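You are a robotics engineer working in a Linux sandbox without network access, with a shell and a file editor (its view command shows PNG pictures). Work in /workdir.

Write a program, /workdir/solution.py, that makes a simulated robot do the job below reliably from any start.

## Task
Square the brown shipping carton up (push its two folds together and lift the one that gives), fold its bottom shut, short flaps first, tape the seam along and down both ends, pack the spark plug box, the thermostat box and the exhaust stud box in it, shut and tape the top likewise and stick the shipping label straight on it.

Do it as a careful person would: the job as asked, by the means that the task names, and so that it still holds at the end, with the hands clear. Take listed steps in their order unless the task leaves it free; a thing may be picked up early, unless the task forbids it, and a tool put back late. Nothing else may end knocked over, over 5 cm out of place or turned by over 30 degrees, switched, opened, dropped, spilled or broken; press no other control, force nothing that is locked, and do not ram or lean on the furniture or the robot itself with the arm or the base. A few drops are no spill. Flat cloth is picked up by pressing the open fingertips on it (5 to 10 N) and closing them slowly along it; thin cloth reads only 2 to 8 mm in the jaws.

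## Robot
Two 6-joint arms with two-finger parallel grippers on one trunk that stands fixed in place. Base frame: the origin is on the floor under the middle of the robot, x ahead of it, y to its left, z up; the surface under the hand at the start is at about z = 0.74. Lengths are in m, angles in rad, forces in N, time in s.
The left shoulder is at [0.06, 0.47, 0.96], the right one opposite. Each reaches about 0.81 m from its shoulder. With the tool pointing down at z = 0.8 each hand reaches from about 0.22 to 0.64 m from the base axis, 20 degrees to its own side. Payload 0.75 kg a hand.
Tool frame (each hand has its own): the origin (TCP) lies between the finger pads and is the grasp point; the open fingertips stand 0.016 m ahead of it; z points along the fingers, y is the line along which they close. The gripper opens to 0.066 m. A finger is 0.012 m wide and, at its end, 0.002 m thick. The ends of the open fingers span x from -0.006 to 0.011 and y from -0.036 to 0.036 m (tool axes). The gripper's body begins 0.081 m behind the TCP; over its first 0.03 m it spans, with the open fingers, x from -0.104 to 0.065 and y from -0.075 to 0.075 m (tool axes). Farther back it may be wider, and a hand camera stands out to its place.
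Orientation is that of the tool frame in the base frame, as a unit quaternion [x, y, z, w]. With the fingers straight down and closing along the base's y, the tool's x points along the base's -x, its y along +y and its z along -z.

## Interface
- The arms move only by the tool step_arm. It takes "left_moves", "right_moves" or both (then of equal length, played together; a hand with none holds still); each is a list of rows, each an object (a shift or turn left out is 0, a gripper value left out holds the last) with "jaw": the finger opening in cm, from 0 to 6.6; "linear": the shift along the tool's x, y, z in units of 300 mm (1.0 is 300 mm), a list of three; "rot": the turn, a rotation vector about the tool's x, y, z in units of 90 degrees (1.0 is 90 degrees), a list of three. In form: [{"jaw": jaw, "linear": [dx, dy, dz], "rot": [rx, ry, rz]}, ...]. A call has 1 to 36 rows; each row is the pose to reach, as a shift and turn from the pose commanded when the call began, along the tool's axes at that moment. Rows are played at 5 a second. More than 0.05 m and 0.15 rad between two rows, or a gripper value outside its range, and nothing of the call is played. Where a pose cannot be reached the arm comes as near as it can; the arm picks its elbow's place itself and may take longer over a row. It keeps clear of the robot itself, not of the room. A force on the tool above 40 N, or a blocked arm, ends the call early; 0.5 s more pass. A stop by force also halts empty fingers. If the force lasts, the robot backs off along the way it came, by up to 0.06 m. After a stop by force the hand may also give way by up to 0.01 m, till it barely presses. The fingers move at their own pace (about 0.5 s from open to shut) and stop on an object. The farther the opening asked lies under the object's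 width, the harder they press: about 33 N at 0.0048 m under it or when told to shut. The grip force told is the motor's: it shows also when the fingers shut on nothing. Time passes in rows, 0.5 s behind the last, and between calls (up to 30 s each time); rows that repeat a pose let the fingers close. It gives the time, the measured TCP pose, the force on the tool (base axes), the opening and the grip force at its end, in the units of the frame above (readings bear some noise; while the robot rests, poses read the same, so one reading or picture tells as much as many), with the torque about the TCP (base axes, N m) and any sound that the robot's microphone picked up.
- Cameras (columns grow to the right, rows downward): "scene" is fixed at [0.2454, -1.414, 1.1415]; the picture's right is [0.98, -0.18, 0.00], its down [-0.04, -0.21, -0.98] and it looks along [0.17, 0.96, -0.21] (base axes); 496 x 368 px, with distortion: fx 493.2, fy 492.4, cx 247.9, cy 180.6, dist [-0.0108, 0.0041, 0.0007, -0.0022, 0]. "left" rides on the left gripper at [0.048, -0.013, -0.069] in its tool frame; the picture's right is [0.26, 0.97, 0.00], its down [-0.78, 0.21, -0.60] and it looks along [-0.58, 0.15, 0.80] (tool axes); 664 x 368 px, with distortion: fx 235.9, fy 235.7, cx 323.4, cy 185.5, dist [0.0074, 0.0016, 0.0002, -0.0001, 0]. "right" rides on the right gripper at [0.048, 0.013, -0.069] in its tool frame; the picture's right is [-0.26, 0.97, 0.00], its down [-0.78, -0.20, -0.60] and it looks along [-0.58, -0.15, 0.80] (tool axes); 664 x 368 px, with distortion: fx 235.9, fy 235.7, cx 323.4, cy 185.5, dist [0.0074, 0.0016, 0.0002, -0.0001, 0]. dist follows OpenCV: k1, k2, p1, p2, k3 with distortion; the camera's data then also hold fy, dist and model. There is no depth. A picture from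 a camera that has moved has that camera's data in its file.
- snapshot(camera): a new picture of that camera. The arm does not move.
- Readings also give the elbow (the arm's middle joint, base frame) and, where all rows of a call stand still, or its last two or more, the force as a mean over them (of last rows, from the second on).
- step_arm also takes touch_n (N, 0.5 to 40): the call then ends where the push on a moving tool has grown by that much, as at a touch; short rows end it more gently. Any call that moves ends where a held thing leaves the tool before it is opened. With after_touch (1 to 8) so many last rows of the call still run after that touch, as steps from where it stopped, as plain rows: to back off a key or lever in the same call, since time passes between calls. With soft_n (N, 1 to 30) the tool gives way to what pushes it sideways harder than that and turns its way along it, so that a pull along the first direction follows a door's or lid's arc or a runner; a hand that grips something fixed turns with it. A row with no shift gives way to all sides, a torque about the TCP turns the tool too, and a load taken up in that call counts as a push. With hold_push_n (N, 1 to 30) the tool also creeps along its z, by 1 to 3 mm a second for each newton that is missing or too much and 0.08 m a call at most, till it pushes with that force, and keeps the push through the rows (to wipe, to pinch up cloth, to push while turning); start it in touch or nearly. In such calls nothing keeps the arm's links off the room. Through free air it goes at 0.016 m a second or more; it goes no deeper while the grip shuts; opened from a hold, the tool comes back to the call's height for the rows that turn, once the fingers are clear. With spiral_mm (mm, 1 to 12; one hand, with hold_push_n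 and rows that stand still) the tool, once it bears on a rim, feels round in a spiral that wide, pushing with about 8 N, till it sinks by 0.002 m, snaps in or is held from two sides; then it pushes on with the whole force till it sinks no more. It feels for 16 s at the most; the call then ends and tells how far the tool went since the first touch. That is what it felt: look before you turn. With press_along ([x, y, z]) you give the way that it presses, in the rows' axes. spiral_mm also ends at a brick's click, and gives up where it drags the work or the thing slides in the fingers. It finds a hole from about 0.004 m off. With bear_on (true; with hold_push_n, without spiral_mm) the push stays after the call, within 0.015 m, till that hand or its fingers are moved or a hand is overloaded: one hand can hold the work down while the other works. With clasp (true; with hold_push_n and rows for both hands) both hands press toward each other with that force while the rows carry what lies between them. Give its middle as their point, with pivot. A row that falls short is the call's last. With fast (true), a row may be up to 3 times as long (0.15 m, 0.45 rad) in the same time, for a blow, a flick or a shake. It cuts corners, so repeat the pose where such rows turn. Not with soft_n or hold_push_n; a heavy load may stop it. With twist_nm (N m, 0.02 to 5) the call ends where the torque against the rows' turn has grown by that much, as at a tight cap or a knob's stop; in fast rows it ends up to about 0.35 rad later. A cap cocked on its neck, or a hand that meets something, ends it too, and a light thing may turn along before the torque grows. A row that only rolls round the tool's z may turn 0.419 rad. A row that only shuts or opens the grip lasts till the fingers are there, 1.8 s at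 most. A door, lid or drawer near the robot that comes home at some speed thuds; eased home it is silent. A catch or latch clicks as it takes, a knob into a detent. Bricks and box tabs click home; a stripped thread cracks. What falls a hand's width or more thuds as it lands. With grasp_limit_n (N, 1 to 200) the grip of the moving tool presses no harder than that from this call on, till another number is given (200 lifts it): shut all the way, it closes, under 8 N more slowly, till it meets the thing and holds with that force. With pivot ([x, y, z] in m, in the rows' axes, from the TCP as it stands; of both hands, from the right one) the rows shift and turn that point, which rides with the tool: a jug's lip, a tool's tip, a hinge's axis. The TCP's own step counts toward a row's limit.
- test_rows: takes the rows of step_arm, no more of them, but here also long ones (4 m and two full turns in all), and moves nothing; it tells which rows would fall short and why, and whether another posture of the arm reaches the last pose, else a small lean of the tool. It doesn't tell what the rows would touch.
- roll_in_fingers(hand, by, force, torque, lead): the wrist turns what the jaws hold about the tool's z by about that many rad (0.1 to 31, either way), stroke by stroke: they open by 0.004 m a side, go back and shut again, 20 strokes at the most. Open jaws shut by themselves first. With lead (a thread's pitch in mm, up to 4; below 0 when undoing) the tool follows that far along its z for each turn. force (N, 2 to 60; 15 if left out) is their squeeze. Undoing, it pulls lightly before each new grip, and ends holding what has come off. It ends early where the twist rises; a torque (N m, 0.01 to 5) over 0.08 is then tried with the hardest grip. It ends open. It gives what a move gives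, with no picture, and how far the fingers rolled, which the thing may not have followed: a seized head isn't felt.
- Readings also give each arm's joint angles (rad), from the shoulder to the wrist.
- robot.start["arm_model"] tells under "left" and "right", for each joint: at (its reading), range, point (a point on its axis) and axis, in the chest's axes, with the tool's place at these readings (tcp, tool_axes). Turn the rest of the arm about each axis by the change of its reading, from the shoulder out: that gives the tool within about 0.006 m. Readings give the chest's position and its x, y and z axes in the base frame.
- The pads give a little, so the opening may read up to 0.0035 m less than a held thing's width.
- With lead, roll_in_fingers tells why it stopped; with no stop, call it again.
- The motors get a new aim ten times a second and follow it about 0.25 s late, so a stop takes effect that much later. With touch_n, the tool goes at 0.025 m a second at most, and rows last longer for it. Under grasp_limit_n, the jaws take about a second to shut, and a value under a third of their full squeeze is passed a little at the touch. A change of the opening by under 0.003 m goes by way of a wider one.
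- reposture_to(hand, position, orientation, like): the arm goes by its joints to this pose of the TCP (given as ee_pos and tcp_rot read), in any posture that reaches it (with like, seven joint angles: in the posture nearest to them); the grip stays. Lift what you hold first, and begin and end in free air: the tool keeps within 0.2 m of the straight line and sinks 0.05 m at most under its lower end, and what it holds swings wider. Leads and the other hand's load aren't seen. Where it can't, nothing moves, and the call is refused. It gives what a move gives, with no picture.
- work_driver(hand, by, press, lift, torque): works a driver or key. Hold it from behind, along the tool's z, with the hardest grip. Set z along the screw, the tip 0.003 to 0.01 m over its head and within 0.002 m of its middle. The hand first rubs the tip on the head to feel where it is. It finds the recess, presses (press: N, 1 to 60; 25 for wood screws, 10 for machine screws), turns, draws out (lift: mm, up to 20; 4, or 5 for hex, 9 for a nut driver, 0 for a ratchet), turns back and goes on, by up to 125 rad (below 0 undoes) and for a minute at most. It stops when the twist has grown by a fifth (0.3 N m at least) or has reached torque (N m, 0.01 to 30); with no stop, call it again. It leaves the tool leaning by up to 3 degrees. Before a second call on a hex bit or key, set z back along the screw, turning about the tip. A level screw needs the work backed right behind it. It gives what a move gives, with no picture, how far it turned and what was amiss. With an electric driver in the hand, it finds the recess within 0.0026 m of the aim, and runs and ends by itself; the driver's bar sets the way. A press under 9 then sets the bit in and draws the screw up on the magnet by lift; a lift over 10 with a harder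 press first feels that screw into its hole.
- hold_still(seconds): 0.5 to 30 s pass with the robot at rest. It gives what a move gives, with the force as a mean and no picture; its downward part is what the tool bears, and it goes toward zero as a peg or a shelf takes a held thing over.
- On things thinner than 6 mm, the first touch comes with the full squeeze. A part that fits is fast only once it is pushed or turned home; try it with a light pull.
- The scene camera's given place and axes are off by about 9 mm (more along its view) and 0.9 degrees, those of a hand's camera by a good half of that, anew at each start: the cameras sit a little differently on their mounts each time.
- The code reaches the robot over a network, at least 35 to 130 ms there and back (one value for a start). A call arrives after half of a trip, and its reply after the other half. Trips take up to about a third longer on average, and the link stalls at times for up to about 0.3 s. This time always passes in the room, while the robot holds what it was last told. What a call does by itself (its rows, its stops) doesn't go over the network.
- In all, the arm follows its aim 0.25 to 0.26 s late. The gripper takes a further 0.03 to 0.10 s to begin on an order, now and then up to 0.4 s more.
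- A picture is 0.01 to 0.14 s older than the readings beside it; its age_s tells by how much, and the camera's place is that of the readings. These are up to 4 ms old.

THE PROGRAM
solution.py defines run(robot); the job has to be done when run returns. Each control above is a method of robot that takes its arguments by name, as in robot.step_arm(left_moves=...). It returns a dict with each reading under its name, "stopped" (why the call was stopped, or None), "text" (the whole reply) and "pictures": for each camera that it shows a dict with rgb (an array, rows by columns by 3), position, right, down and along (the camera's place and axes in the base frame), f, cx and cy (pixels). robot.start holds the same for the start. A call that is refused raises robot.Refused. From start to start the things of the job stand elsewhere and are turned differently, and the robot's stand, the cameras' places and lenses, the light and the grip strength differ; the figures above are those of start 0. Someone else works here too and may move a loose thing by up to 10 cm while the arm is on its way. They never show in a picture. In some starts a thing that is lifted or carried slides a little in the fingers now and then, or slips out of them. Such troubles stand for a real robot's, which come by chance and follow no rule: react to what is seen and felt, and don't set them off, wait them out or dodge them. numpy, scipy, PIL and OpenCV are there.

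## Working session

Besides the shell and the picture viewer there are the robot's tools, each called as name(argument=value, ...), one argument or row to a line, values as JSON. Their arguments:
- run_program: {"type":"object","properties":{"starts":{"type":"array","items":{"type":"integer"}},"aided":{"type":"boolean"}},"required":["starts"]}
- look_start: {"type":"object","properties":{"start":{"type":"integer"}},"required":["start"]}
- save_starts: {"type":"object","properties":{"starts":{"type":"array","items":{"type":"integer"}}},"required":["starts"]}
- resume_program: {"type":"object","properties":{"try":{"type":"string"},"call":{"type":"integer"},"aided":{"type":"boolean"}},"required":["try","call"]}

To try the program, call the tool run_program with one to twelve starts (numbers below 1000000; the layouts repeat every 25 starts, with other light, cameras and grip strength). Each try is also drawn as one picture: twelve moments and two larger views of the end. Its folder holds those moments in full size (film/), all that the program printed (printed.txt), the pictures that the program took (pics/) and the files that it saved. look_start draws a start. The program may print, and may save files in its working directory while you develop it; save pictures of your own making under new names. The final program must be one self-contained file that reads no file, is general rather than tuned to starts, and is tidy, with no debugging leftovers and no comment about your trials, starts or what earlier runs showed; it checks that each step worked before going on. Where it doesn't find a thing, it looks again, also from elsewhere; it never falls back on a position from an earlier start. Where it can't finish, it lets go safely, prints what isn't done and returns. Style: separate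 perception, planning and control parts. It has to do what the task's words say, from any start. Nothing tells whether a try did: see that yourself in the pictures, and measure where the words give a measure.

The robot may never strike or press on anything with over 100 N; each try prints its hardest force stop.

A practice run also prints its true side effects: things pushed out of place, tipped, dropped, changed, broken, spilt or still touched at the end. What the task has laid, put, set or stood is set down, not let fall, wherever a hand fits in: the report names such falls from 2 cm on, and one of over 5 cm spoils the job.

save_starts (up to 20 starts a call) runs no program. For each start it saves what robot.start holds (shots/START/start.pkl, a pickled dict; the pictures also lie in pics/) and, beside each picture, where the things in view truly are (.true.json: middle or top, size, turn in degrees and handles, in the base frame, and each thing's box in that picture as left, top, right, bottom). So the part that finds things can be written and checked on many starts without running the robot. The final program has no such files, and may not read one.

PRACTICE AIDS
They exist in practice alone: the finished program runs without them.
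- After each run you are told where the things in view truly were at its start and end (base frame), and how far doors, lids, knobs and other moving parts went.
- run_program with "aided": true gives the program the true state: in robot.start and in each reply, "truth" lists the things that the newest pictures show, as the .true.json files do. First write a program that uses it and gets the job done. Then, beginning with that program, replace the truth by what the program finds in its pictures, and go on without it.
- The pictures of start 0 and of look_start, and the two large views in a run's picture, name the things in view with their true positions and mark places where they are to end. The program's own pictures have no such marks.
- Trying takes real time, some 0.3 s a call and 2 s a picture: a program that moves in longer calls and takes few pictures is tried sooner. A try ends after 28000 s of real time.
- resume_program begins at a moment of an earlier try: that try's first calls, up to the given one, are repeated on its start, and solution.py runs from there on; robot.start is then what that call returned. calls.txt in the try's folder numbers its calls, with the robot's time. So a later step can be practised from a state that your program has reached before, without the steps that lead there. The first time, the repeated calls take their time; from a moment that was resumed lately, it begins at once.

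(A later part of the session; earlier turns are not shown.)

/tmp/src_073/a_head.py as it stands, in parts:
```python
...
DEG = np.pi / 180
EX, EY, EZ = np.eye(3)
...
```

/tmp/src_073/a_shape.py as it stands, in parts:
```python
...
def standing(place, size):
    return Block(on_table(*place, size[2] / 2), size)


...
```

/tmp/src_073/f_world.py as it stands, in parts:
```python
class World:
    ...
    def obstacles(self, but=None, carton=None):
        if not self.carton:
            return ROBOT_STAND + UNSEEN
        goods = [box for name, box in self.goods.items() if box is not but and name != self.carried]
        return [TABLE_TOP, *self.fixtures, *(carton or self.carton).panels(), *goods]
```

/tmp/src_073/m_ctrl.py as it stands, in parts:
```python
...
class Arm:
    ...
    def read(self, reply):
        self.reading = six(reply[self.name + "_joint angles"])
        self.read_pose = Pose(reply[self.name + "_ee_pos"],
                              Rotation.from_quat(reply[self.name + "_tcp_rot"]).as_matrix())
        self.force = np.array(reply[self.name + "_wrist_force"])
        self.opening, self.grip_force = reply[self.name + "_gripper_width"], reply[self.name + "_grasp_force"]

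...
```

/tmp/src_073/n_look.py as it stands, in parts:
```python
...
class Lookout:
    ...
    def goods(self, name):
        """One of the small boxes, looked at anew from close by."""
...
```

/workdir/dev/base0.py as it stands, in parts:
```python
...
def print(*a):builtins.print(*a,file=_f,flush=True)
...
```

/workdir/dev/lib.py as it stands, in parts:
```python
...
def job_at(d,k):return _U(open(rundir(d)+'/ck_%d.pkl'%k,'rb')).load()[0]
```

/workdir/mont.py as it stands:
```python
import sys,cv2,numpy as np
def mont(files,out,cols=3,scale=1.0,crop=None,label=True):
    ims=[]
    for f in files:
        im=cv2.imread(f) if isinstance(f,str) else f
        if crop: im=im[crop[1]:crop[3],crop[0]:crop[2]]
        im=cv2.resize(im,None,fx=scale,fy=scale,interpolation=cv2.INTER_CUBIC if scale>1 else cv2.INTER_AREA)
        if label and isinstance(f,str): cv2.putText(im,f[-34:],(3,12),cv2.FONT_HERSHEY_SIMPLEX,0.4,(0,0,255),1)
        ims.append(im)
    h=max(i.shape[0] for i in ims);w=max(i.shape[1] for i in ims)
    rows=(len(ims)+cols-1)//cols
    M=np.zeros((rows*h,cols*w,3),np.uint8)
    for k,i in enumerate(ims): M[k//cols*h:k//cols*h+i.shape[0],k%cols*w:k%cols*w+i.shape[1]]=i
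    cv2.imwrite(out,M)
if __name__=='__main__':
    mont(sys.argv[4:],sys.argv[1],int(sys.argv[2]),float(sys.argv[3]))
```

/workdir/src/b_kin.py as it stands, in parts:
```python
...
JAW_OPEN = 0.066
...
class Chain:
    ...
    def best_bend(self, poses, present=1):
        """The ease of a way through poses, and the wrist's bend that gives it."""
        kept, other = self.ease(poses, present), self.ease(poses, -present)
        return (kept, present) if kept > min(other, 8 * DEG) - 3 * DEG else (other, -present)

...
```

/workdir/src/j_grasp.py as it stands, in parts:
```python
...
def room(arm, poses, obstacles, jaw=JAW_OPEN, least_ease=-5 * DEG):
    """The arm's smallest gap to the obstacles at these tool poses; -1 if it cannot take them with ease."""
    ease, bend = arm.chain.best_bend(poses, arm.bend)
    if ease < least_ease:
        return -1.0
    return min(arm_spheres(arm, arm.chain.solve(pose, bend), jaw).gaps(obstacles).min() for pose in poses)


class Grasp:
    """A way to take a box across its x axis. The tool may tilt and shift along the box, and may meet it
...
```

```bash
cd /workdir && cat mk.sh && cat dev/exp.py | head -80 && ls runs | tail -8 && tail -60 solution.py
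```

```text
#!/bin/bash
# usage: mk.sh LAST [rundir:checkpoint ...]
cd /workdir; cat src/*.py dev/harness.py dev/truth.py dev/exp.py > solution.py
echo "LAST=$1;RESUME=[]" >> solution.py; shift
for a in "$@"; do d=${a%:*}; k=${a#*:}; l=$(grep "CHECKPOINT $k " runs/$d/out.txt); echo "$d $l"; echo "RESUME.append(('$d',$k,${l##* }))" >> solution.py; done
python3 -m py_compile solution.py; date +%T
_insist = Job.insist
def _ins(self, step, tries=7):
    def guarded():
        if SPY.t > TMAX: raise KeyboardInterrupt
        return step()
    try: return _insist(self, guarded, tries)
    except KeyboardInterrupt: raise RuntimeError('too long')
Job.insist = _ins
TMAX = 1900
075_start29
075_start37
075_start45
075_start46
075_start49
075_start85
076_start29
077_start29
    global JOB, SPY
    SPY = Spy(robot); first = 0
    if robot.start.get('time_s', 1) > 0:
        d, first = min(((abs(t - robot.start['time_s']), d, k) for d, k, t in RESUME))[1:]
        JOB, SPY.n, SPY.T = _U(open('/workdir/runs/%s/ck_%s.pkl' % (d, first), 'rb')).load(); first += 1
        J=Job(types.SimpleNamespace(start=pickle.load(open('/workdir/shots/0/start.pkl','rb'))))
        for a,b in((JOB,J),(JOB.pilot,J.pilot),(JOB.lookout,J.lookout),(JOB.world,J.world),*zip(JOB.arms,J.arms)):[vars(a).setdefault(k,v) for k,v in vars(b).items()]
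    else: JOB = Job(SPY)
    try:
        for k, (what, step) in list(enumerate(JOB.steps()))[first:LAST + 1]:
            t = time.process_time(); JOB.insist(step)
            note('DONE', what, 'cpu', round(time.process_time() - t), time.strftime('%T')); checkpoint(k)
        if LAST>=14: JOB.leave()
        builtins.print('ok', LAST)
    except Exception:
        note('Traceback', where(), repr(sys.exc_info()[1])); builtins.print(k, repr(sys.exc_info()[1])[:90])
        for c in ('scene', 'left', 'right'): SPY.snapshot(camera=c)
    finally:
        pickle.dump(SPY.log, open('log.pkl', 'wb'))
WN=['front','right','back','left']
def true_carton(T=None):
    T=T or SPY.T
    n=max(v.get('n',0) for k,v in T.items() if 'now' in v)
    w=max((T[k] for k in('right wall','left wall','back wall') if k in T),key=lambda v:v.get('n',0))
    sk=(180-w['now'] if 'back' in w['name'] else w['now'])*DEG
    fl=[[T.get(f'{s} {e} flap',{'now':0})['now']*DEG for s in WN] for e in('bottom','top')]
    K=Carton(Pose(),sk,fl);names=['carton','right wall','back wall','left wall']+[f'{s} {e} flap' for e in('bottom','top') for s in WN]
    A,B=[],[]
    for i,(nm,b) in enumerate(zip(names,K.panels())):
        if nm in T and T[nm].get('n',0)==n:
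            A.append(b.pose.p);B.append(T[nm]['centre'])
            if i>3:A.append(K.flap(i%4,i//4-1).p);B.append(T[nm]['pivot'])
            elif i:A.append(K.wall(i)((-(WIDTH if i%2 else LENGTH)/2,0,0)));B.append(T[nm]['pivot'])
    A,B=np.array(A),np.array(B);U,_,V=np.linalg.svd((B-B.mean(0)).T@(A-A.mean(0)));R=U@np.diag([1,1,np.linalg.det(U@V)])@V
    K.pose=Pose(B.mean(0)-R@A.mean(0),R);K.err=np.abs(K.pose(A)-B).max();return K
def upright(K):
    if K.pose.R[2,2]<-.7:K=Carton(K.pose@Pose(R=rot_x(np.pi)),np.pi-K.skew,K.flaps[::-1][:,[2,1,0,3]])
    return K
def true_box(name,T=None):
    t=(T or SPY.T)[name];return Block(Pose(t['centre'],rot_z(t['yaw']*DEG)),t['size'])
_insist = Job.insist
def _ins(self, step, tries=7):
    def guarded():
        if SPY.t > TMAX: raise KeyboardInterrupt
        return step()
    try: return _insist(self, guarded, tries)
    except KeyboardInterrupt: raise RuntimeError('too long')
Job.insist = _ins
TMAX = 1900
END_AT = 1798044527 + 4*60
_c = Controller._call
def _call(self, control, **k):
    if time.time() > END_AT or SPY.t > 175: raise KeyboardInterrupt
    return _c(self, control, **k)
Controller._call = _call
_ct = Job.clear_table
def _clear(self, m): _ct(self, m); raise KeyboardInterrupt
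Job.clear_table = _clear
LAST=1;RESUME=[]
RESUME.append(('075_start29',0,63.1))
```

```bash
cd /workdir && grep -n "class Dragging" -A70 src/*.py | cut -d- -f3- | head -130; grep -n "def drag" -A40 src/p_job.py
```

```text
src/k_moves.py:43:class Dragging(Manoeuvre):
    """The wrist presses the fingertips on top of a box that they cannot get round, and they draw it over the table."""
    PRESS = Pose(-HAND * EZ, rot_y(11 * DEG)) @ Pose(HAND * EZ)

    def __init__(self, arm, box, shift, turn, dip):
        self.arm, self.goal = arm, Block(box.pose + shift, box.size)
        outward = heading(box.pose.p - arm.chain.shoulder)
        R = pointing(outward + turn, dip)
        start = Pose(box.pose(EZ * box.size[2] / 2) - 0.005 * direction(outward) - R @ LOWER_EDGE, R)
        self.on_top = [start, start + shift]
        self.ways = {arm: [start + 0.03 * EZ, *(pose @ self.PRESS for pose in self.on_top), start + shift + 0.04 * EZ]}
        self.jaws = {arm: 0.022}


class Shove:
    """A push on an edge of the flat carton, along an azimuth of its frame. Off the middle it also turns the carton."""
    GYRATION = 0.11

    def __init__(self, azimuth, aside, distance):
        self.azimuth, self.distance = azimuth, distance
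        along, across, half = direction(azimuth), direction(azimuth + np.pi / 2), vec(FLAT_HALF, LONG_CREASE + FLAP, 0)
        offset = aside * (abs(across @ half) - 0.047) + 1e-6
        self.point = offset * across - along * half
        self.pivot, self.lever = -self.GYRATION ** 2 / offset * across, offset + self.GYRATION ** 2 / offset
        self.result = self.motion(1)

    def motion(self, share):
        return Pose(self.pivot, rot_z(-share * self.distance / self.lever)) @ Pose(-self.pivot)


class Sliding(Manoeuvre):
    """Two fingertips that brush the table give the flat carton a Shove."""

    def __init__(self, arm, flat, shove, dip, roll):
        self.arm, self.flat, self.shove, self.R = arm, flat, shove, pointing(shove.azimuth, dip, roll)
        self.goal = flat @ shove.result
        self.ways = {arm: [self.push(0, 0.018) + 0.07 * EZ, self.push(0, 0.018), self.push(1),
                           self.push(1, 0.02) + 0.05 * EZ]}
        self.jaws = {arm: JAW_OPEN}

    def push(self, share, gap=0.005):
        point = self.shove.point - gap * direction(self.shove.azimuth) - 0.001 * EZ
        return self.flat @ self.shove.motion(share) @ tips_at(point, self.R)


class Shifting(Manoeuvre):
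    """Both hands press lightly on the flat carton's folds and slide it between them."""
    last = 1

    def __init__(self, arms, flat, goal, dips):
        self.flat, self.goal, self.dips = flat, goal, dict(zip(arms, vec(*dips) * DEG))
        self.ways = {arm: [self.clasp(arm, 0, 0.015) + 0.07 * EZ, self.clasp(arm, 0, 0.012), self.clasp(arm, 0.5),
                           self.clasp(arm, 1), self.clasp(arm, 1, 0.02)] for arm in arms}
        self.jaws = dict.fromkeys(arms, JAW_OPEN)

    def clasp(self, arm, stage, gap=0.0):
        R = pointing(np.pi * (arm.name == "right"), self.dips[arm])
        point = vec(-arm.chain.side * (FLAT_HALF + 0.005 + gap), 0, -0.001)
        return self.flat.toward(self.goal, stage) @ tips_at(point, R)


class Squaring(Manoeuvre):
    """The left fingers stop the flat carton's low fold. One right finger pushes the raised fold against them and
    lifts it; then the other bears on the top and bends the carton past square, so that it stays open."""
    SPAN = 0.055
    LIFTING_TIP, BEARING_TIP = vec(0.004, -SPAN / 2, 0.016), vec(0.004, SPAN / 2 + 0.001, 0.016)
    STOPPING_TIP = vec(-0.001, 0, 0.016)

    def __init__(self, arms, flat):
        self.flat = flat
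        left, right = arms
101:    def drag(self, name):
102-        pilot, plan = self.pilot, plan_dragging(self.arms, name, self.world)
103-        arm, way = plan.arm, plan.ways[plan.arm]
104-        pilot.begin(plan.ways, jaws=plan.jaws, within=0.003)
105-        for pose in way[1:3]:
106-            pilot.move({arm: pose}, CREEP)
107-            probe("state", "drag")
108-        pilot.move({arm: way[3]}, SLOW)
109-        self.world.goods[name] = plan.goal
110-        self.lookout.goods(name)
111-
112-    def take(self, name, grasp):
113-        pilot, arm = self.pilot, grasp.arm
114-        pilot.begin({arm: [grasp.pose + HOVER * EZ, grasp.pose]}, jaws={arm: JAW_OPEN}, within=0.003)
115-        seen = find_goods(name, [pilot.look(arm)], self.world.table)
116-        probe(name, seen)
117-        if seen and not grasp.adapted(seen):
118-            self.world.goods[name] = seen
119-            raise Failure(f"the {name} has been moved")
120-        pilot.travel({arm: grasp.pose}, SLOW, within=0.002)
121-        pilot.seize(arm, name, grasp.box.size[0], 0.007, JAW_OPEN)
122-        self.grasp, self.world.carried = grasp, name
123-        arm.load = Block(grasp.hold.inverse(), grasp.box.size + 0.01).spheres
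124-        pilot.move({arm: grasp.pose + HOVER * EZ})
125-
126-    def set_down(self, arm, pose, hover=HOVER * EZ, jaw=JAW_OPEN):
127-        """Lower a box from where it hovers until it rests on something, and let it go."""
128-        pilot = self.pilot
129-        pilot.go({arm: [pose + hover, pose]}, within=0.003)
130-        pilot.travel({arm: pose + 0.045 * EZ}, BRISK, within=0.002)
131-        for above in (0.022, 0):
132-            pilot.move({arm: pose + above * EZ}, SLOW)
133-            if arm.lag[2] < -0.01:
134-                pilot.move({arm: arm.aim - (arm.lag[2] + 0.003) * EZ}, SLOW)
135-                break
136-        pilot.grip(arm, jaw)
137-        self.world.carried = None
138-        pilot.move({arm: [arm.aim @ Pose(-0.025 * EZ), pose + hover]})
139-
140-    # ---- erecting the carton
141-
```

```bash
cd /workdir && sed -i "s/^END_AT = .*/END_AT = $(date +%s) + 5*60/" solution.py && tail -14 solution.py | head -3 && (OMP_NUM_THREADS=1 timeout 280 python3 dev/dry1.py 0 9 23 > /tmp/dry.txt 2>&1 &)
```

```text
    except KeyboardInterrupt: raise RuntimeError('too long')
Job.insist = _ins
TMAX = 1900
```

resume_program(
  try="075_start29",
  call=34,
  aided=true,
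)

```text
start 29: the program ran to its end; ended at 176 s after 62 calls; force stops 0; side effects: none; picture: runs/078_start29/film.png
truly, at the start (base frame, m): brown shipping carton middle [0.476, -0.172, 0.742], turned -87.0 degrees; spark plug box middle [0.452, 0.231, 0.76], turned -10.0 degrees; brown shipping carton inside top [0.432, -0.175, 0.818], turned -87.0 degrees; thermostat box middle [0.55, -0.018, 0.76], turned -78.0 degrees; exhaust stud box middle [0.444, 0.059, 0.755], turned -145.0 degrees; shipping label middle [0.533, 0.13, 0.815], turned -90.0 degrees; brown shipping carton back bottom flap middle [0.397, -0.327, 0.751], turned to 0.0 degrees (shut 90.0, open 0.0); brown shipping carton front bottom flap middle [0.388, -0.177, 0.742], turned to 0.0 degrees (shut 90.0, open 0.0); brown shipping carton left bottom flap middle [0.39, -0.142, 0.748], turned to 0.0 degrees (shut 90.0, open 0.0); brown shipping carton back wall middle [0.485, -0.322, 0.751], turned to 178.0 degrees (shut 90.0, open 0.0); brown shipping carton right bottom flap middle [0.403, -0.362, 0.744], turned to -0.0 degrees (shut 90.0, open 0.0); brown shipping carton left wall middle [0.474, -0.137, 0.748], turned to 2.0 degrees (shut 90.0, open 0.0); brown shipping carton right wall middle [0.487, -0.357, 0.744], turned to 2.0 degrees (shut 90.0, open 0.0); brown shipping carton back top flap middle [0.574, -0.317, 0.751], turned to 0.0 degrees (shut 90.0, open 0.0); brown shipping carton front top flap middle [0.565, -0.167, 0.742], turned to 0.0 degrees (shut 90.0, open 0.0); brown shipping carton left top flap middle [0.559, -0.132, 0.748], turned to 0.0 degrees (shut 90.0, open 0.0)
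truly, at the end (base frame, m): brown shipping carton middle [0.476, -0.172, 0.742], turned -87.0 degrees; spark plug box middle [0.452, 0.231, 0.76], turned -10.0 degrees; brown shipping carton inside top [0.432, -0.175, 0.818], turned -87.0 degrees; thermostat box middle [0.629, 0.015, 0.76], turned -77.0 degrees; exhaust stud box middle [0.248, 0.394, 0.755], turned 90.0 degrees; shipping label middle [0.533, 0.13, 0.815], turned -90.0 degrees; label feeder middle [0.566, 0.13, 0.777], turned -90.0 degrees; brown shipping carton left top flap middle [0.559, -0.132, 0.748], turned to 0.0 degrees (shut 90.0, open 0.0); brown shipping carton left wall middle [0.474, -0.137, 0.748], turned to 2.0 degrees (shut 90.0, open 0.0); brown shipping carton front top flap middle [0.565, -0.167, 0.742], turned to 0.0 degrees (shut 90.0, open 0.0); brown shipping carton left bottom flap middle [0.39, -0.142, 0.748], turned to 0.0 degrees (shut 90.0, open 0.0); brown shipping carton front bottom flap middle [0.388, -0.177, 0.742], turned to 0.0 degrees (shut 90.0, open 0.0); leaflet middle [0.759, -0.25, 0.873], turned -90.0 degrees; brown shipping carton back top flap middle [0.574, -0.316, 0.751], turned to 0.0 degrees (shut 90.0, open 0.0); brown shipping carton back wall middle [0.485, -0.322, 0.751], turned to 178.0 degrees (shut 90.0, open 0.0); brown shipping carton right top flap middle [0.572, -0.352, 0.744], turned to -0.0 degrees (shut 90.0, open 0.0)
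truly, parts that move: brown shipping carton back bottom flap turns from 90 (shut) to 0 (open) degrees: 0 at the start, 0 to 0 on the way, 0 at the end; brown shipping carton front bottom flap turns from 90 (shut) to 0 (open) degrees: 0 at the start, 0 to 0 on the way, 0 at the end; brown shipping carton left bottom flap turns from 90 (shut) to 0 (open) degrees: 0 at the start, 0 to 0 on the way, 0 at the end; brown shipping carton back wall turns from 90 (shut) to 0 (open) degrees: 178 at the start, 178 to 178 on the way, 178 at the end; brown shipping carton right bottom flap turns from 90 (shut) to 0 (open) degrees: -0 at the start, -0 to -0 on the way, -0 at the end; brown shipping carton left wall turns from 90 (shut) to 0 (open) degrees: 2 at the start, 2 to 2 on the way, 2 at the end; brown shipping carton right wall turns from 90 (shut) to 0 (open) degrees: 2 at the start, 2 to 2 on the way, 2 at the end; brown shipping carton back top flap turns from 90 (shut) to 0 (open) degrees: 0 at the start, 0 to 0 on the way, 0 at the end
Trouble: the thermostat box has been moved.
1 RuntimeError('too long')
```

```bash
cd /workdir && cut -c1-260 runs/078_start29/out.txt | tail -40; cat /tmp/dry.txt | tail; ls runs/078_start29 runs/078_start29/pics | tail -30
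```

```text
[36 68s] exhau (444,59,755 -145) tilt 0 err 0,4,-0.3
[39 75s] exhau (444,59,755 -145) tilt 0 err 1,1,-0.3
[49 92s] exhau (248,394,755 90) tilt 0 err 2,1,0.0
[51 97s] therm (550,-18,760 -78) tilt 0 err 2,0,1.4
[55 103s] therm (629,15,760 -77) tilt 0 err -1,-7,-14.9
[55 103s] TROUBLE Failure('the thermostat box has been moved') take:2705<clear_table:2681<_clear:3338<place_flat_carton:2732<square_up:2756<guarded:3326
[59 110s] therm (629,15,760 -77) tilt 0 err 3,2,-2.5
[66 122s] drag (481,-247,746 -87) t90 sk2 fl 0,0,0,0 l lag 1,-1,1 F 9,-3,2 r lag -6,-7,-30 F -14,-13,18
[67 125s] drag (481,-247,746 -87) t90 sk2 fl 0,0,0,0 l lag 1,-1,1 F 7,-2,1 r lag 2,-1,2 F 16,14,-12
[70 131s] therm (629,15,760 -77) tilt 0 err 2,2,-1.4
[72 133s] therm (629,15,760 -77) tilt 0 err 2,2,2.1
[77 143s] drag (481,-247,746 -87) t90 sk2 fl 0,0,0,0 l lag 1,1,0 F 9,-2,2 r lag -8,-8,-28 F -18,-15,14
[78 147s] drag (481,-247,746 -87) t90 sk2 fl 0,0,0,0 l lag 1,0,0 F 7,-1,1 r lag 0,-1,-1 F 16,18,-10
[81 152s] therm (629,15,760 -77) tilt 0 err 1,3,-2.8
[83 154s] therm (629,15,760 -77) tilt 0 err 1,3,-0.5
[85 162s] drag (481,-247,746 -87) t90 sk2 fl 0,0,0,0 l lag 1,0,0 F 10,-3,2 r lag -9,-6,-28 F -13,-11,13
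[86 165s] drag (481,-247,746 -87) t90 sk2 fl 0,0,0,0 l lag 2,0,0 F 8,-3,1 r lag 1,-1,-1 F 16,19,-10
[89 171s] therm (629,15,760 -77) tilt 0 err 2,2,-2.2
[91 173s] therm (629,15,760 -77) tilt 0 err 2,2,0.2
[93 176s] Traceback _ins:3328 RuntimeError('too long')
0: 921 calls 334 pics 92 hops 4 cpu 35 merit 0.5 390,-160,-90 360,20,-75 380,-185,-62 360,80,-90
9: 952 calls 344 pics 95 hops 4 cpu 35 merit 0.3 370,-180,-96 360,0,-75 380,-185,-62 380,-185,-62
23: 899 calls 330 pics 90 hops 6 cpu 24 merit 0.3 350,-160,-90 360,0,-75 360,-170,-59 360,-170,-59

runs/078_start29/pics:
047_left.json
047_left.png
052_left.json
052_left.png
068_left.json
068_left.png
073_right.json
073_right.png
078_left.json
078_left.png
091_left.json
091_left.png
094_left.json
094_left.png
105_left.json
105_left.png
107_left.json
107_left.png
115_left.json
115_left.png
117_left.json
117_left.png
120_scene.json
120_scene.png
121_left.json
121_left.png
122_right.json
122_right.png
```

View /workdir/runs/078_start29/film.png

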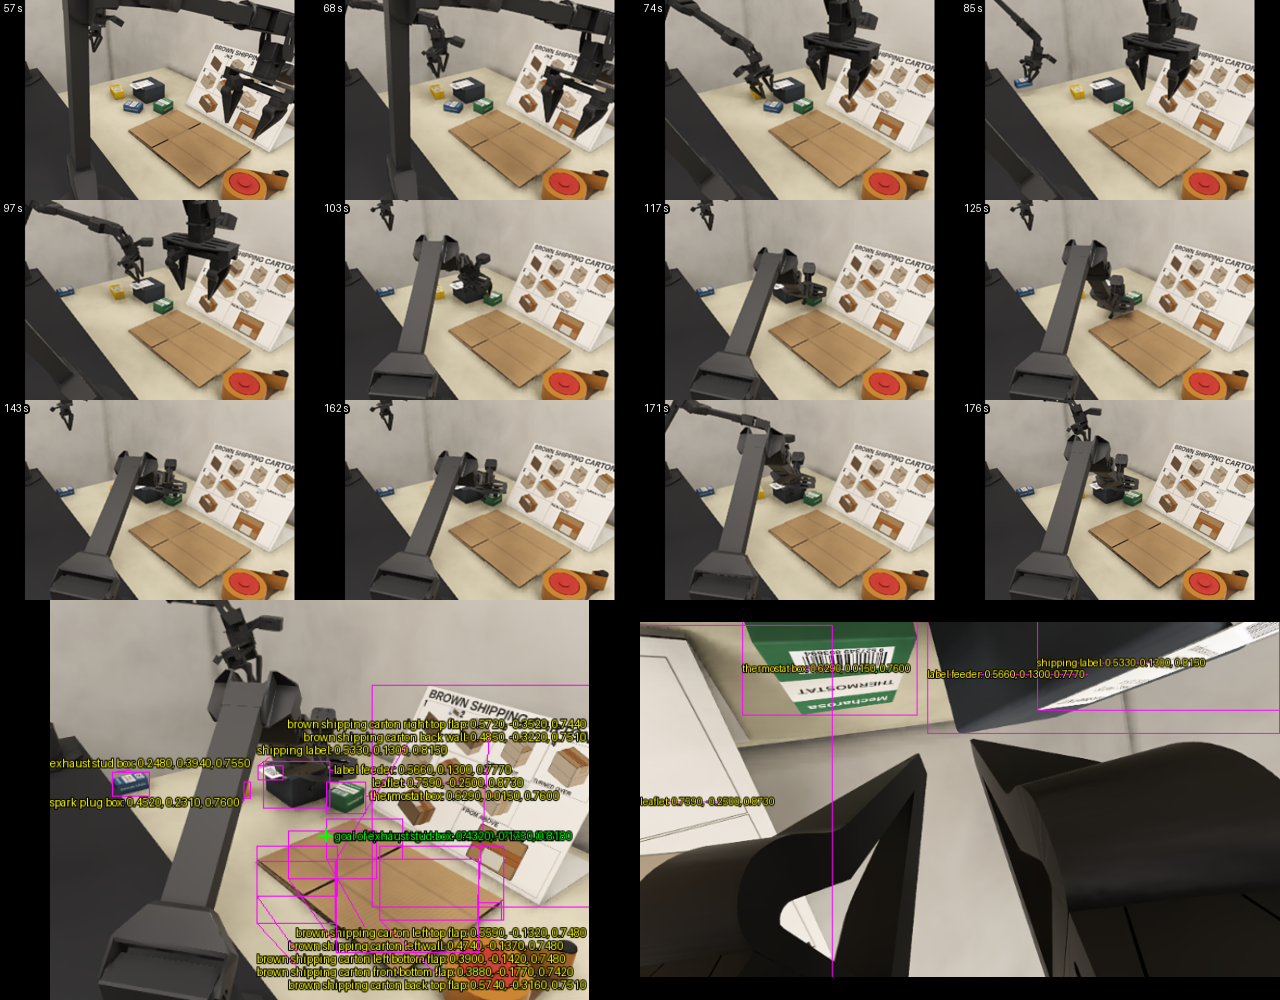

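```bash
cd /workdir && grep -n "def plan_dragging" -B2 -A32 src/*.py | sed 's/^src\/[a-z_]*.py.//' ; grep -n "def plan_clearing" -A32 src/*.py | sed 's/^src\/[a-z_]*.py.//'; sed -n 1,75p src/j_grasp.py; grep -n "^GOODS" -A6 src/*.py; sed -n 1,42p src/k_moves.py; sed -n 78,100p src/p_job.py; ls /tmp/*.py | tail -30
```

```text
238-
239-
240:def plan_dragging(arms, name, world):
241-    """A Dragging to a free place where a hand can take the box."""
242-    box = world.goods[name]
243-    obstacles = world.obstacles(box)
244-    for distance, azimuth in product((0.06, 0.09, 0.03), sorted(range(-120, 121, 30), key=abs)):
245-        shift = -distance * direction(azimuth * DEG)
246-        way = [Block(box.pose + share * shift, box.size) for share in (0.4, 0.7, 1)]
247-        gap = min(other.distance(place.edges).min() for other in obstacles for place in way if other is not TABLE_TOP)
248-        on_the_table = world.table.distance(way[-1].corners * (1, 1, 0) + TABLE * EZ).max() < 1e-6
249-        if gap > 0.004 and on_the_table and any(grasps(arms, way[-1], obstacles)):
250-            for dip, turn, arm in product((60, 50, 40, 35, 30, 20), (0, 15, -15, 30, -30), arms):
251-                plan = Dragging(arm, box, shift, turn * DEG, dip * DEG)
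252-                gap = room(arm, plan.on_top, obstacles, plan.jaws[arm], -9 * DEG)
253-                if gap > 0.007 and plan.postures[arm][0] > -9 * DEG:
254-                    return plan
255-    raise Failure(f"there is no way to put the {name} aside")
256-
257-
258-def plan_clearing(arms, world, manoeuvres, station):
259-    """The next box to move, as its name, grasp and new place, or None when all are well placed.
260-    A box that cannot be lifted to a better place comes without grasp and place."""
261-    carton = upright_carton(station, False).folded(0, Splaying.REST)
262-    rows = np.vstack([manoeuvre.volume.rows for manoeuvre in manoeuvres])
263-    reserved, misplaced = Spheres(rows[rows[:, 2] - rows[:, 3] < TABLE + 0.075]), []
264-    spare = {name: reserved.gaps([box])[0] for name, box in world.goods.items()}
265-    for name, box in world.goods.items():
266-        plan = spare[name] > 0.006 and plan_packing(arms[:1], box, name, carton, world.obstacles(box, carton))
267-        if plan:
268-            reserved = Spheres(reserved.rows, hand_spheres(JAW_OPEN).at(plan[0].pose).rows)
269-        else:
270-            misplaced.append(name)
271-    for name in sorted(misplaced, key=lambda name: np.linalg.norm(world.goods[name].pose.p - arms[0].chain.shoulder)):
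272-        plan = plan_parking(arms, name, world, reserved, carton)
258:def plan_clearing(arms, world, manoeuvres, station):
259-    """The next box to move, as its name, grasp and new place, or None when all are well placed.
260-    A box that cannot be lifted to a better place comes without grasp and place."""
261-    carton = upright_carton(station, False).folded(0, Splaying.REST)
262-    rows = np.vstack([manoeuvre.volume.rows for manoeuvre in manoeuvres])
263-    reserved, misplaced = Spheres(rows[rows[:, 2] - rows[:, 3] < TABLE + 0.075]), []
264-    spare = {name: reserved.gaps([box])[0] for name, box in world.goods.items()}
265-    for name, box in world.goods.items():
266-        plan = spare[name] > 0.006 and plan_packing(arms[:1], box, name, carton, world.obstacles(box, carton))
267-        if plan:
268-            reserved = Spheres(reserved.rows, hand_spheres(JAW_OPEN).at(plan[0].pose).rows)
269-        else:
270-            misplaced.append(name)
271-    for name in sorted(misplaced, key=lambda name: np.linalg.norm(world.goods[name].pose.p - arms[0].chain.shoulder)):
272-        plan = plan_parking(arms, name, world, reserved, carton)
273-        if plan:
274-            return name, *plan
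275-    return (misplaced[0], None, None) if misplaced else None


# =============================================================================
# Planning: taking and setting down the goods
# =============================================================================

GRIP_DEPTH, HOVER = 0.02, 0.055
# Where the goods go, in the order of packing: along and across the carton, and their turn.
PACKING = {"spark plug box": (0, -0.04, 90 * DEG), "thermostat box": (-0.012, 0.035, 0),
           "exhaust stud box": (0.058, 0.035, 0)}


def room(arm, poses, obstacles, jaw=JAW_OPEN, least_ease=-5 * DEG):
    """The arm's smallest gap to the obstacles at these tool poses; -1 if it cannot take them with ease."""
    ease, bend = arm.chain.best_bend(poses, arm.bend)
    if ease < least_ease:
        return -1.0
    return min(arm_spheres(arm, arm.chain.solve(pose, bend), jaw).gaps(obstacles).min() for pose in poses)


class Grasp:
    """A way to take a box across its x axis. The tool may tilt and shift along the box, and may meet it
    askew or leaning, in which case the closing jaws turn the box their way."""

    def __init__(self, arm, box, half_turn, tilt, shift, askew, lean):
        self.arm, self.box, self.tilt, self.way = arm, box, tilt, (half_turn, tilt, shift, askew, lean)
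        point = vec(0, shift * box.size[1], max(0, box.size[2] / 2 - GRIP_DEPTH))
        R = pointing(np.pi / 2 + half_turn, np.pi / 2 - tilt)
        self.hold = tips_at(point, R)
        self.pose = box.pose @ tips_at(point - 0.009 * np.tan(lean) * EX, rot_z(askew) @ rot_y(lean) @ R)

    def adapted(self, box):
        """The same grasp on the box as it is seen now, or None if that is not about where it was."""
        turn = wrap(box.pose.yaw - self.box.pose.yaw, np.pi)
        shift = np.linalg.norm(box.pose.p - self.box.pose.p)
        if (box.size != self.box.size).any() or max(shift, 0.08 * abs(turn)) > 0.014:
            return None
        return Grasp(self.arm, Block(Pose(box.pose.p, rot_z(turn) @ self.box.pose.R), box.size), *self.way)


def grasps(arms, box, obstacles, plain=False):
    """The grasps that the arms have room for, plainest first."""
    tilts = vec(0, 10, -10, 20, -20, 27, -27, 34, -34, 42, -42, 50, -50) * DEG
    ways = (product(tilts[:5], [0], [0], [0]) if plain else
            product(tilts, (0, 0.25, -0.25), vec(0, 12, -12, 25, -25) * DEG, vec(0, 10, -10, 20, -20) * DEG))
    for tilt, shift, askew, lean in sorted(ways, key=lambda way: np.abs(way) @ (1, 2, 2, 3)):
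        width = box.size[0] / np.cos(askew) / np.cos(lean) + 0.012 * abs(askew) + 0.018 * abs(lean)
        for arm, half_turn in product(arms, (0, np.pi)) if width < JAW_OPEN - 0.0059 else ():
            grasp = Grasp(arm, box, half_turn, tilt, shift, askew, lean)
            if room(arm, [grasp.pose + HOVER * EZ, grasp.pose], obstacles) > 0.007:
                yield grasp


def plan_packing(arms, box, name, carton, obstacles):
    """The grasp and the tool's pose in the carton that leave the hand most room, or None."""
    along, across, turn = PACKING[name]
    options, panels = [], carton.panels()
    for grasp in grasps(arms, box, obstacles, plain=True):
        for half_turn in (0, np.pi):
            foot = carton.pose @ Pose((along, across, -SHORT_CREASE), rot_z(turn + half_turn))
            for lean in np.arange(-20, 21, 5) * DEG:
                low_edge = Pose(EX * np.sign(lean) * box.size[0] / 2)
                pose = foot @ low_edge @ Pose(R=rot_y(lean)) @ Pose(EZ * box.size[2] / 2 - low_edge.p) @ grasp.hold
                gap = room(grasp.arm, [pose + 0.1 * EZ, pose + 0.05 * EZ, pose], panels, box.size[0] + 0.008)
                if gap > -0.003:
                    options.append((min(gap, 0.015) - 0.03 * abs(lean) - 0.005 * abs(grasp.tilt), grasp, pose))
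    return max(options, key=lambda option: option[0])[1:] if options else None
src/e_things.py:7:GOODS = {"spark plug box": ("yellow", vec(0.048, 0.092, 0.04)), "thermostat box": ("green", vec(0.056, 0.07, 0.04)),
src/e_things.py-8-         "exhaust stud box": ("blue", vec(0.045, 0.075, 0.03))}
src/e_things.py-9-# The feeder's frame lies under its middle, with x pointing away from the label's free end.
src/e_things.py-10-FEEDER = Block(Pose((0.004, 0, 0.036)), (0.11, 0.12, 0.072))
src/e_things.py-11-LABEL = Block(Pose((-0.033, 0, 0.075)), (0.1, 0.064, 0.0002))
src/e_things.py-12-# The tape gun's frame lies in its roller, with x from the handle to the roller and z along the roll's axle.
src/e_things.py-13-GUN_HEIGHT = 0.029


# =============================================================================
# Planning: manoeuvres
# =============================================================================

SHUT = 0.002
SPRUNG_BACK = 72 * DEG
LOWER_EDGE = vec(0.011, 0, 0.016)


def between(x, xs, *columns):
    """Each column's value at x."""
    return [np.interp(x, xs, column) for column in columns]


class Manoeuvre:
    """The plan of one step. ways holds each working arm's key poses and jaws its opening; cartons lists the
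    shapes that the carton takes meanwhile."""
    cartons = ()

    def __init__(self, ways, jaws):
        self.ways, self.jaws = ways, jaws

    @cached_property
    def postures(self):
        """For each arm, its ease and the wrist's bend."""
        return {arm: arm.chain.best_bend(way) for arm, way in self.ways.items()}

    @cached_property
    def volume(self):
        """The room that hands and carton take."""
        hands = [hand_spheres(self.jaws[arm]).at(pose).rows for arm, way in self.ways.items() for pose in way]
        rows = np.vstack(hands + [panel.spheres.rows for carton in self.cartons for panel in carton.panels()])
        return Spheres(rows)

    def merit(self, fixtures, at_least=-1.0):
        """1 or more if it is within easy reach and well clear of the fixtures; below 0 it is cramped."""
        ease = min(ease for ease, _ in self.postures.values()) / (10 * DEG)
        return ease if ease <= at_least else min(ease, (self.volume.gaps(fixtures).min() - 0.008) / 0.015)


        self.taping_station, taping = plan_taping_station(arms, world.table, world.furniture)
        self.folding_station, folding = plan_folding_station(arms, world.table, world.fixtures, self.taping_station)
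        self.squaring_station, squaring = plan_squaring_station(arms, world.table, world.fixtures, self.folding_station)
        self.manoeuvres = taping + folding + squaring
        probe("survey")

    def clear_table(self, manoeuvres):
        """Put aside the boxes that are in the way of these manoeuvres."""
        for _ in range(9):
            plan = plan_clearing(self.arms, self.world, manoeuvres, self.folding_station)
            if not plan:
                return
            name, grasp, place = plan
            box = self.lookout.goods(name)
            if not grasp:
                self.drag(name)
            elif grasp := grasp.adapted(box):
                self.take(name, grasp)
                self.set_down(grasp.arm, place.pose @ grasp.hold)
                self.world.goods[name] = place
                probe(name)
        raise Failure("the boxes do not stay out of the way")

/tmp/c19.py
/tmp/c2.py
/tmp/c3.py
/tmp/c4.py
/tmp/c5.py
/tmp/c6.py
/tmp/c7.py
/tmp/c8.py
/tmp/c9.py
/tmp/clean.py
/tmp/d.py
/tmp/e.py
/tmp/e1.py
/tmp/e2.py
/tmp/e3.py
/tmp/e4.py
/tmp/e5.py
/tmp/exp_keep.py
/tmp/final.py
/tmp/g1.py
/tmp/g2.py
/tmp/g3.py
/tmp/jl.py
/tmp/l1.py
/tmp/reg.py
/tmp/reg2.py
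/tmp/s.py
/tmp/s1.py
/tmp/s2.py
/tmp/solution_073.py
```

```bash
cd /workdir && grep -n "def pointing" -A10 src/*.py | sed 's/^src\/[a-z_]*.py.//'; grep -n "def seize" -A16 src/*.py | sed 's/^src\/[a-z_]*.py.//'; grep -n "def grip" -A14 src/m_ctrl.py; grep -n "def tips_at" -A8 src/*.py; grep -n "LOWER_EDGE\|STOOP\|HAND\b" src/*.py | cut -c1-170; ls -t /tmp/*.py dev/*.py | head -5; head -30 $(ls -t /tmp/*.py dev/*.py | grep -v exp | head -1)
```

```text
6:def pointing(azimuth, dip, roll=0.0):
7-    """Tool axes with z along azimuth and dip; at roll 0 the camera is on the lower or near side."""
8-    return rot_z(azimuth) @ rot_y(np.pi / 2 + dip) @ rot_z(roll)
9-
10-
11-def tips_at(point, R):
12-    """The tool pose that has the middle between the fingertips at a point."""
13-    return Pose(point - R @ FINGERTIP, R)
14-
15-
16-def rest_pose(chain):
260:    def seize(self, arm, what, width, within, jaw):
261-        """Shut the fingers on a thing of this width; if they miss it, they open again to jaw."""
262-        self.grip(arm, 0.0)
263-        if abs(arm.opening - width) > within:
264-            self.grip(arm, jaw)
265-            raise Failure(f"the fingers missed the {what}")
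266-        arm.held_width = arm.opening
267-
268-
269-class Pilot(Controller):
270-    """Takes the hands from place to place, round the things of the world."""
271-
272-    def __init__(self, robot, world):
273-        super().__init__(robot)
274-        self.world = world
275-
276-    def go(self, ways, speed=FAST, jaws=None, within=None, bend=None):
254:    def grip(self, arm, jaw):
255-        """Set the fingers' opening, which lets go of what they hold."""
256-        arm.jaw = jaw
257-        arm.let_go()
258-        self.pause(0.4)
259-
260-    def seize(self, arm, what, width, within, jaw):
261-        """Shut the fingers on a thing of this width; if they miss it, they open again to jaw."""
262-        self.grip(arm, 0.0)
263-        if abs(arm.opening - width) > within:
264-            self.grip(arm, jaw)
265-            raise Failure(f"the fingers missed the {what}")
266-        arm.held_width = arm.opening
267-
268-
src/h_plan.py:11:def tips_at(point, R):
src/h_plan.py-12-    """The tool pose that has the middle between the fingertips at a point."""
src/h_plan.py-13-    return Pose(point - R @ FINGERTIP, R)
src/h_plan.py-14-
src/h_plan.py-15-
src/h_plan.py-16-def rest_pose(chain):
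src/h_plan.py-17-    return Pose(chain.shoulder + vec(0.27, -0.04 * chain.side, 0.1), pointing(-0.2 * chain.side, 85 * DEG))
src/h_plan.py-18-
src/h_plan.py-19-
src/b_kin.py:6:UPPER_ARM, FOREARM, HAND = vec(0.0596, 0, 0.3), 0.3, 0.2
src/b_kin.py:8:JOINT_MARGIN, STOOP = 0.13, vec(0, 0.06, 0, 0, 0, 0)
src/b_kin.py:41:        return m @ elbow + s, m @ wrist + s, Pose(m @ (wrist + R[:, 2] * HAND) + s, m @ R @ m)
src/b_kin.py:49:        w = self.mirror @ (pose.p - self.shoulder - self.errors[12:]) - R[:, 2] * HAND
src/b_kin.py:60:        return q if (q > self.low).all() and (q < self.high + STOOP).all() else None
src/b_kin.py:64:        return np.linalg.norm(pose(-HAND * EZ) - self.shoulder) > 0.575
src/b_kin.py:68:        ahead, _, above = pose(-HAND * EZ) - self.shoulder
src/d_calib.py:12:ERROR_MIX[0, 3], ERROR_MIX[12, 4] = -0.33, HAND
src/k_moves.py:9:LOWER_EDGE = vec(0.011, 0, 0.016)
src/k_moves.py:45:    PRESS = Pose(-HAND * EZ, rot_y(11 * DEG)) @ Pose(HAND * EZ)
src/k_moves.py:51:        start = Pose(box.pose(EZ * box.size[2] / 2) - 0.005 * direction(outward) - R @ LOWER_EDGE, R)
src/k_moves.py:327:        return self.top @ Pose(vec(-0.06, 0, height) - R @ LOWER_EDGE, R)
dev/exp.py
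/tmp/e.py
/tmp/s2.py
/tmp/s.py
dev/fw.py
exec(open('/workdir/dev/ed.py').read())
cut('k_moves','class Dragging(','class Shove:','''class Dragging(Manoeuvre):
    """The wrist presses the fingertips on top of a box that they cannot get round, and they draw it over the table."""
    PRESS = Pose(-HAND * EZ, rot_y(11 * DEG)) @ Pose(HAND * EZ)

    def __init__(self, arm, box, shift, turn, dip):
        self.arm, self.goal = arm, Block(box.pose + shift, box.size)
        outward = heading(box.pose.p - arm.chain.shoulder)
        R = pointing(outward + turn, dip)
        start = Pose(box.pose(EZ * box.size[2] / 2) - 0.005 * direction(outward) - R @ LOWER_EDGE, R)
        self.on_top = [start, start + shift]
        self.ways = {arm: [start + 0.03 * EZ, *(pose @ self.PRESS for pose in self.on_top), start + shift + 0.04 * EZ]}
        self.jaws = {arm: 0.022}


''')
sub('l_layout','''                poses = [pose + plan.PRESS for pose in plan.ways[arm]]
                if plan.postures[arm][0] > -14 * DEG and room(arm, poses, obstacles, plan.jaws[arm], -9 * DEG) > 0.007:
                    return plan
''','''                gap = room(arm, plan.on_top, obstacles, plan.jaws[arm], -9 * DEG)
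                if gap > 0.007 and plan.postures[arm][0] > -9 * DEG:
                    return plan
''','(60, 50, 40, 32, 25), (0, 15','(60, 50, 40, 35, 30, 20), (0, 15')
sub('b_kin','vec(0, 0.08, 0, 0, 0, 0)','vec(0, 0.06, 0, 0, 0, 0)')
```

```bash
cd /workdir && cat /tmp/s2.py | head -20; sed -n 44,100p src/b_kin.py
```

```text
exec(open('/workdir/dev/lib.py').read())
def one(d):
    L=pickle.load(open(d+'/log.pkl','rb'));Q=np.array([six(e['state'][h+'_joint angles']) for e in L for h in CH])
    return Q.min(0)/DEG,Q.max(0)/DEG,[L[-1]['errors'][h][1]/DEG for h in CH]
R=pmap(one,sorted(glob.glob('runs/072*'))[:8])
print(np.min([r[0] for r in R],0),np.max([r[1] for r in R],0),np.round([r[2] for r in R],1).ravel())
J=job_at('075_start29',0);W=J.world
n='thermostat box';b=W.goods[n]=standing((.629,.015,-77*DEG),W.goods[n].size);ob=W.obstacles(b)
for a in J.arms:a.chain.high[1]+=7*DEG
for dip in(40,32,25,18):
  for a in J.arms:
        p=Dragging(a,b,-.06*EX,0,dip*DEG);w=p.ways[a]
        print(dip,a.name,[None if q is None else (q/DEG).round() for q in (a.chain.solve(w[1],1),a.chain.solve(w[1],-1))],room(a,w,ob,.022))
print([(g.arm.name,np.round(g.way,2),g.arm.chain.solve(g.pose)) for g in islice(grasps(J.arms,b,ob),3)])
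        return self.links(q)[2]

    def solve(self, pose, bend=1):
        """Joint angles for a tool pose with the wrist bent this way (1 or -1), or None."""
        R = self.mirror @ pose.R @ self.mirror
        w = self.mirror @ (pose.p - self.shoulder - self.errors[12:]) - R[:, 2] * HAND
        out, upper = np.hypot(w[0], w[1]), np.linalg.norm(UPPER_ARM)
        span = np.hypot(out, w[2])
        if not 0.1 < span < upper + FOREARM - 0.004:
            return None
        rise = np.arctan2(w[2], out) + np.arccos((upper**2 + span**2 - FOREARM**2) / (2 * upper * span))
        dip = np.arctan2(upper * np.sin(rise) - w[2], out - upper * np.cos(rise))
        lean = np.arctan2(UPPER_ARM[2], UPPER_ARM[0]) - rise
        W = (rot_z(heading(w)) @ rot_y(dip)).T @ R @ rot_y(-np.pi / 2)
        q = vec(heading(w), lean, dip + np.pi / 2 - lean, np.arctan2(bend * W[1, 0], -bend * W[2, 0]),
                bend * np.arccos(np.clip(W[0, 0], -1, 1)), np.arctan2(bend * W[0, 1], bend * W[0, 2]))
        return q if (q > self.low).all() and (q < self.high + STOOP).all() else None

    def stretched_by(self, pose):
        """Whether the elbow is so straight at this tool pose that its friction reads like a collision."""
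        return np.linalg.norm(pose(-HAND * EZ) - self.shoulder) > 0.575

    def crowded_by(self, pose):
        """Whether the wrist comes down on the robot's trunk at this tool pose."""
        ahead, _, above = pose(-HAND * EZ) - self.shoulder
        return ahead < 0.08 and above < -0.025

    def ease(self, poses, bend):
        """How far the arm stays from a stretched elbow, a straight wrist and its limits on a way through poses.
        Stooping counts threefold."""
        way = [self.solve(pose, bend) for pose in poses]
        if len(poses) > 1 and all(q is not None for q in way):
            way += [self.solve(a.toward(b, 0.5), bend) for a, b in zip(poses, poses[1:])]
            way[::2], way[1::2] = way[:len(poses)], way[len(poses):]
        if any(q is None for q in way) or np.abs(np.diff(way, axis=0)).max(initial=0) > 1.3:
            return -np.inf
        way = np.array(way)
        spare = np.minimum(way - self.low, self.high - way)
        spare[:, 3::2] *= np.minimum(1, np.abs(way[:, 4:5]))  # the straighter the wrist, the faster its two rolls turn
        return min(way[:, 2].min() - 55 * DEG, np.abs(way[:, 4]).min() - 8 * DEG, spare.min(), 3 * spare.min())

    def best_bend(self, poses, present=1):
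        """The ease of a way through poses, and the wrist's bend that gives it."""
        kept, other = self.ease(poses, present), self.ease(poses, -present)
        return (kept, present) if kept > min(other, 8 * DEG) - 3 * DEG else (other, -present)

    def mount(self, errors=None):
        e = self.errors if errors is None else errors
        nominal = CAMERA_MOUNT[self.name]
        return Pose(nominal.p + e[6:9], rot(e[9:12]) @ nominal.R)

    def camera(self, reading, errors=None):
        e = self.errors if errors is None else errors
        return self.tool(reading + e[:6]) @ self.mount(e) + (e - self.errors)[12:]
```

```bash
cd /workdir && cat > /tmp/s3.py <<'E'
exec(open('/workdir/dev/lib.py').read())
J=job_at('075_start29',0);W=J.world
n='thermostat box';b=W.goods[n]=standing((.629,.015,-77*DEG),W.goods[n].size);ob=W.obstacles(b)
res=[]
for a in J.arms:
  for ht,tilt,shift,askew,lean in product((0,np.pi),(-75,-65,-58,-50,-42,42,50,58,65,75),(-.38,.38),(-25,-18,-12,12,18,25),(-20,-10,0,10,20)):
    g=Grasp(a,b,ht,tilt*DEG,shift,askew*DEG,lean*DEG);p=g.pose+.008*EZ
    e=a.chain.best_bend([p])[0]
    if e>-1:res.append((round(e/DEG),a.name,round(ht),tilt,shift,askew,lean,round(1e3*room(a,[p],ob,JAW_OPEN,-1))))
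res.sort(reverse=True)
print(len(res));[print(r) for r in res[:12]];print();[print(r) for r in [r for r in res if abs(r[5])<20 and abs(r[6])<20][:12]]
E
OMP_NUM_THREADS=1 python3 /tmp/s3.py
```

```text
122
(1, 'right', 3, -50, -0.38, 25, 0, 12)
(1, 'right', 3, -50, -0.38, 18, 10, 12)
(1, 'right', 3, -58, -0.38, 25, -10, -10)
(1, 'right', 0, 58, -0.38, 25, -10, 12)
(0, 'right', 3, -50, -0.38, 25, 10, 12)
(0, 'right', 3, -50, -0.38, 25, -10, 12)
(0, 'right', 3, -50, -0.38, 18, 20, 9)
(0, 'right', 3, -50, -0.38, 12, 10, 11)
(0, 'right', 3, -58, -0.38, 25, 20, -12)
(0, 'right', 3, -58, -0.38, 18, 0, -7)
(0, 'right', 3, -58, -0.38, 12, 20, -11)
(0, 'right', 3, -58, -0.38, 12, 10, -9)

(1, 'right', 3, -50, -0.38, 18, 10, 12)
(0, 'right', 3, -50, -0.38, 12, 10, 11)
(0, 'right', 3, -58, -0.38, 18, 0, -7)
(0, 'right', 3, -58, -0.38, 12, 10, -9)
(0, 'right', 0, 65, -0.38, 18, 10, 1)
(0, 'right', 0, 58, -0.38, 18, 0, 12)
(0, 'right', 0, 58, -0.38, 12, 10, 12)
(0, 'right', 0, 50, -0.38, 18, 10, 12)
(-1, 'right', 3, -50, -0.38, 18, 0, 12)
(-1, 'right', 3, -65, -0.38, 18, 10, -24)
(-1, 'right', 0, 65, -0.38, 18, 0, 2)
(-1, 'right', 0, 50, -0.38, 12, 10, 11)
```

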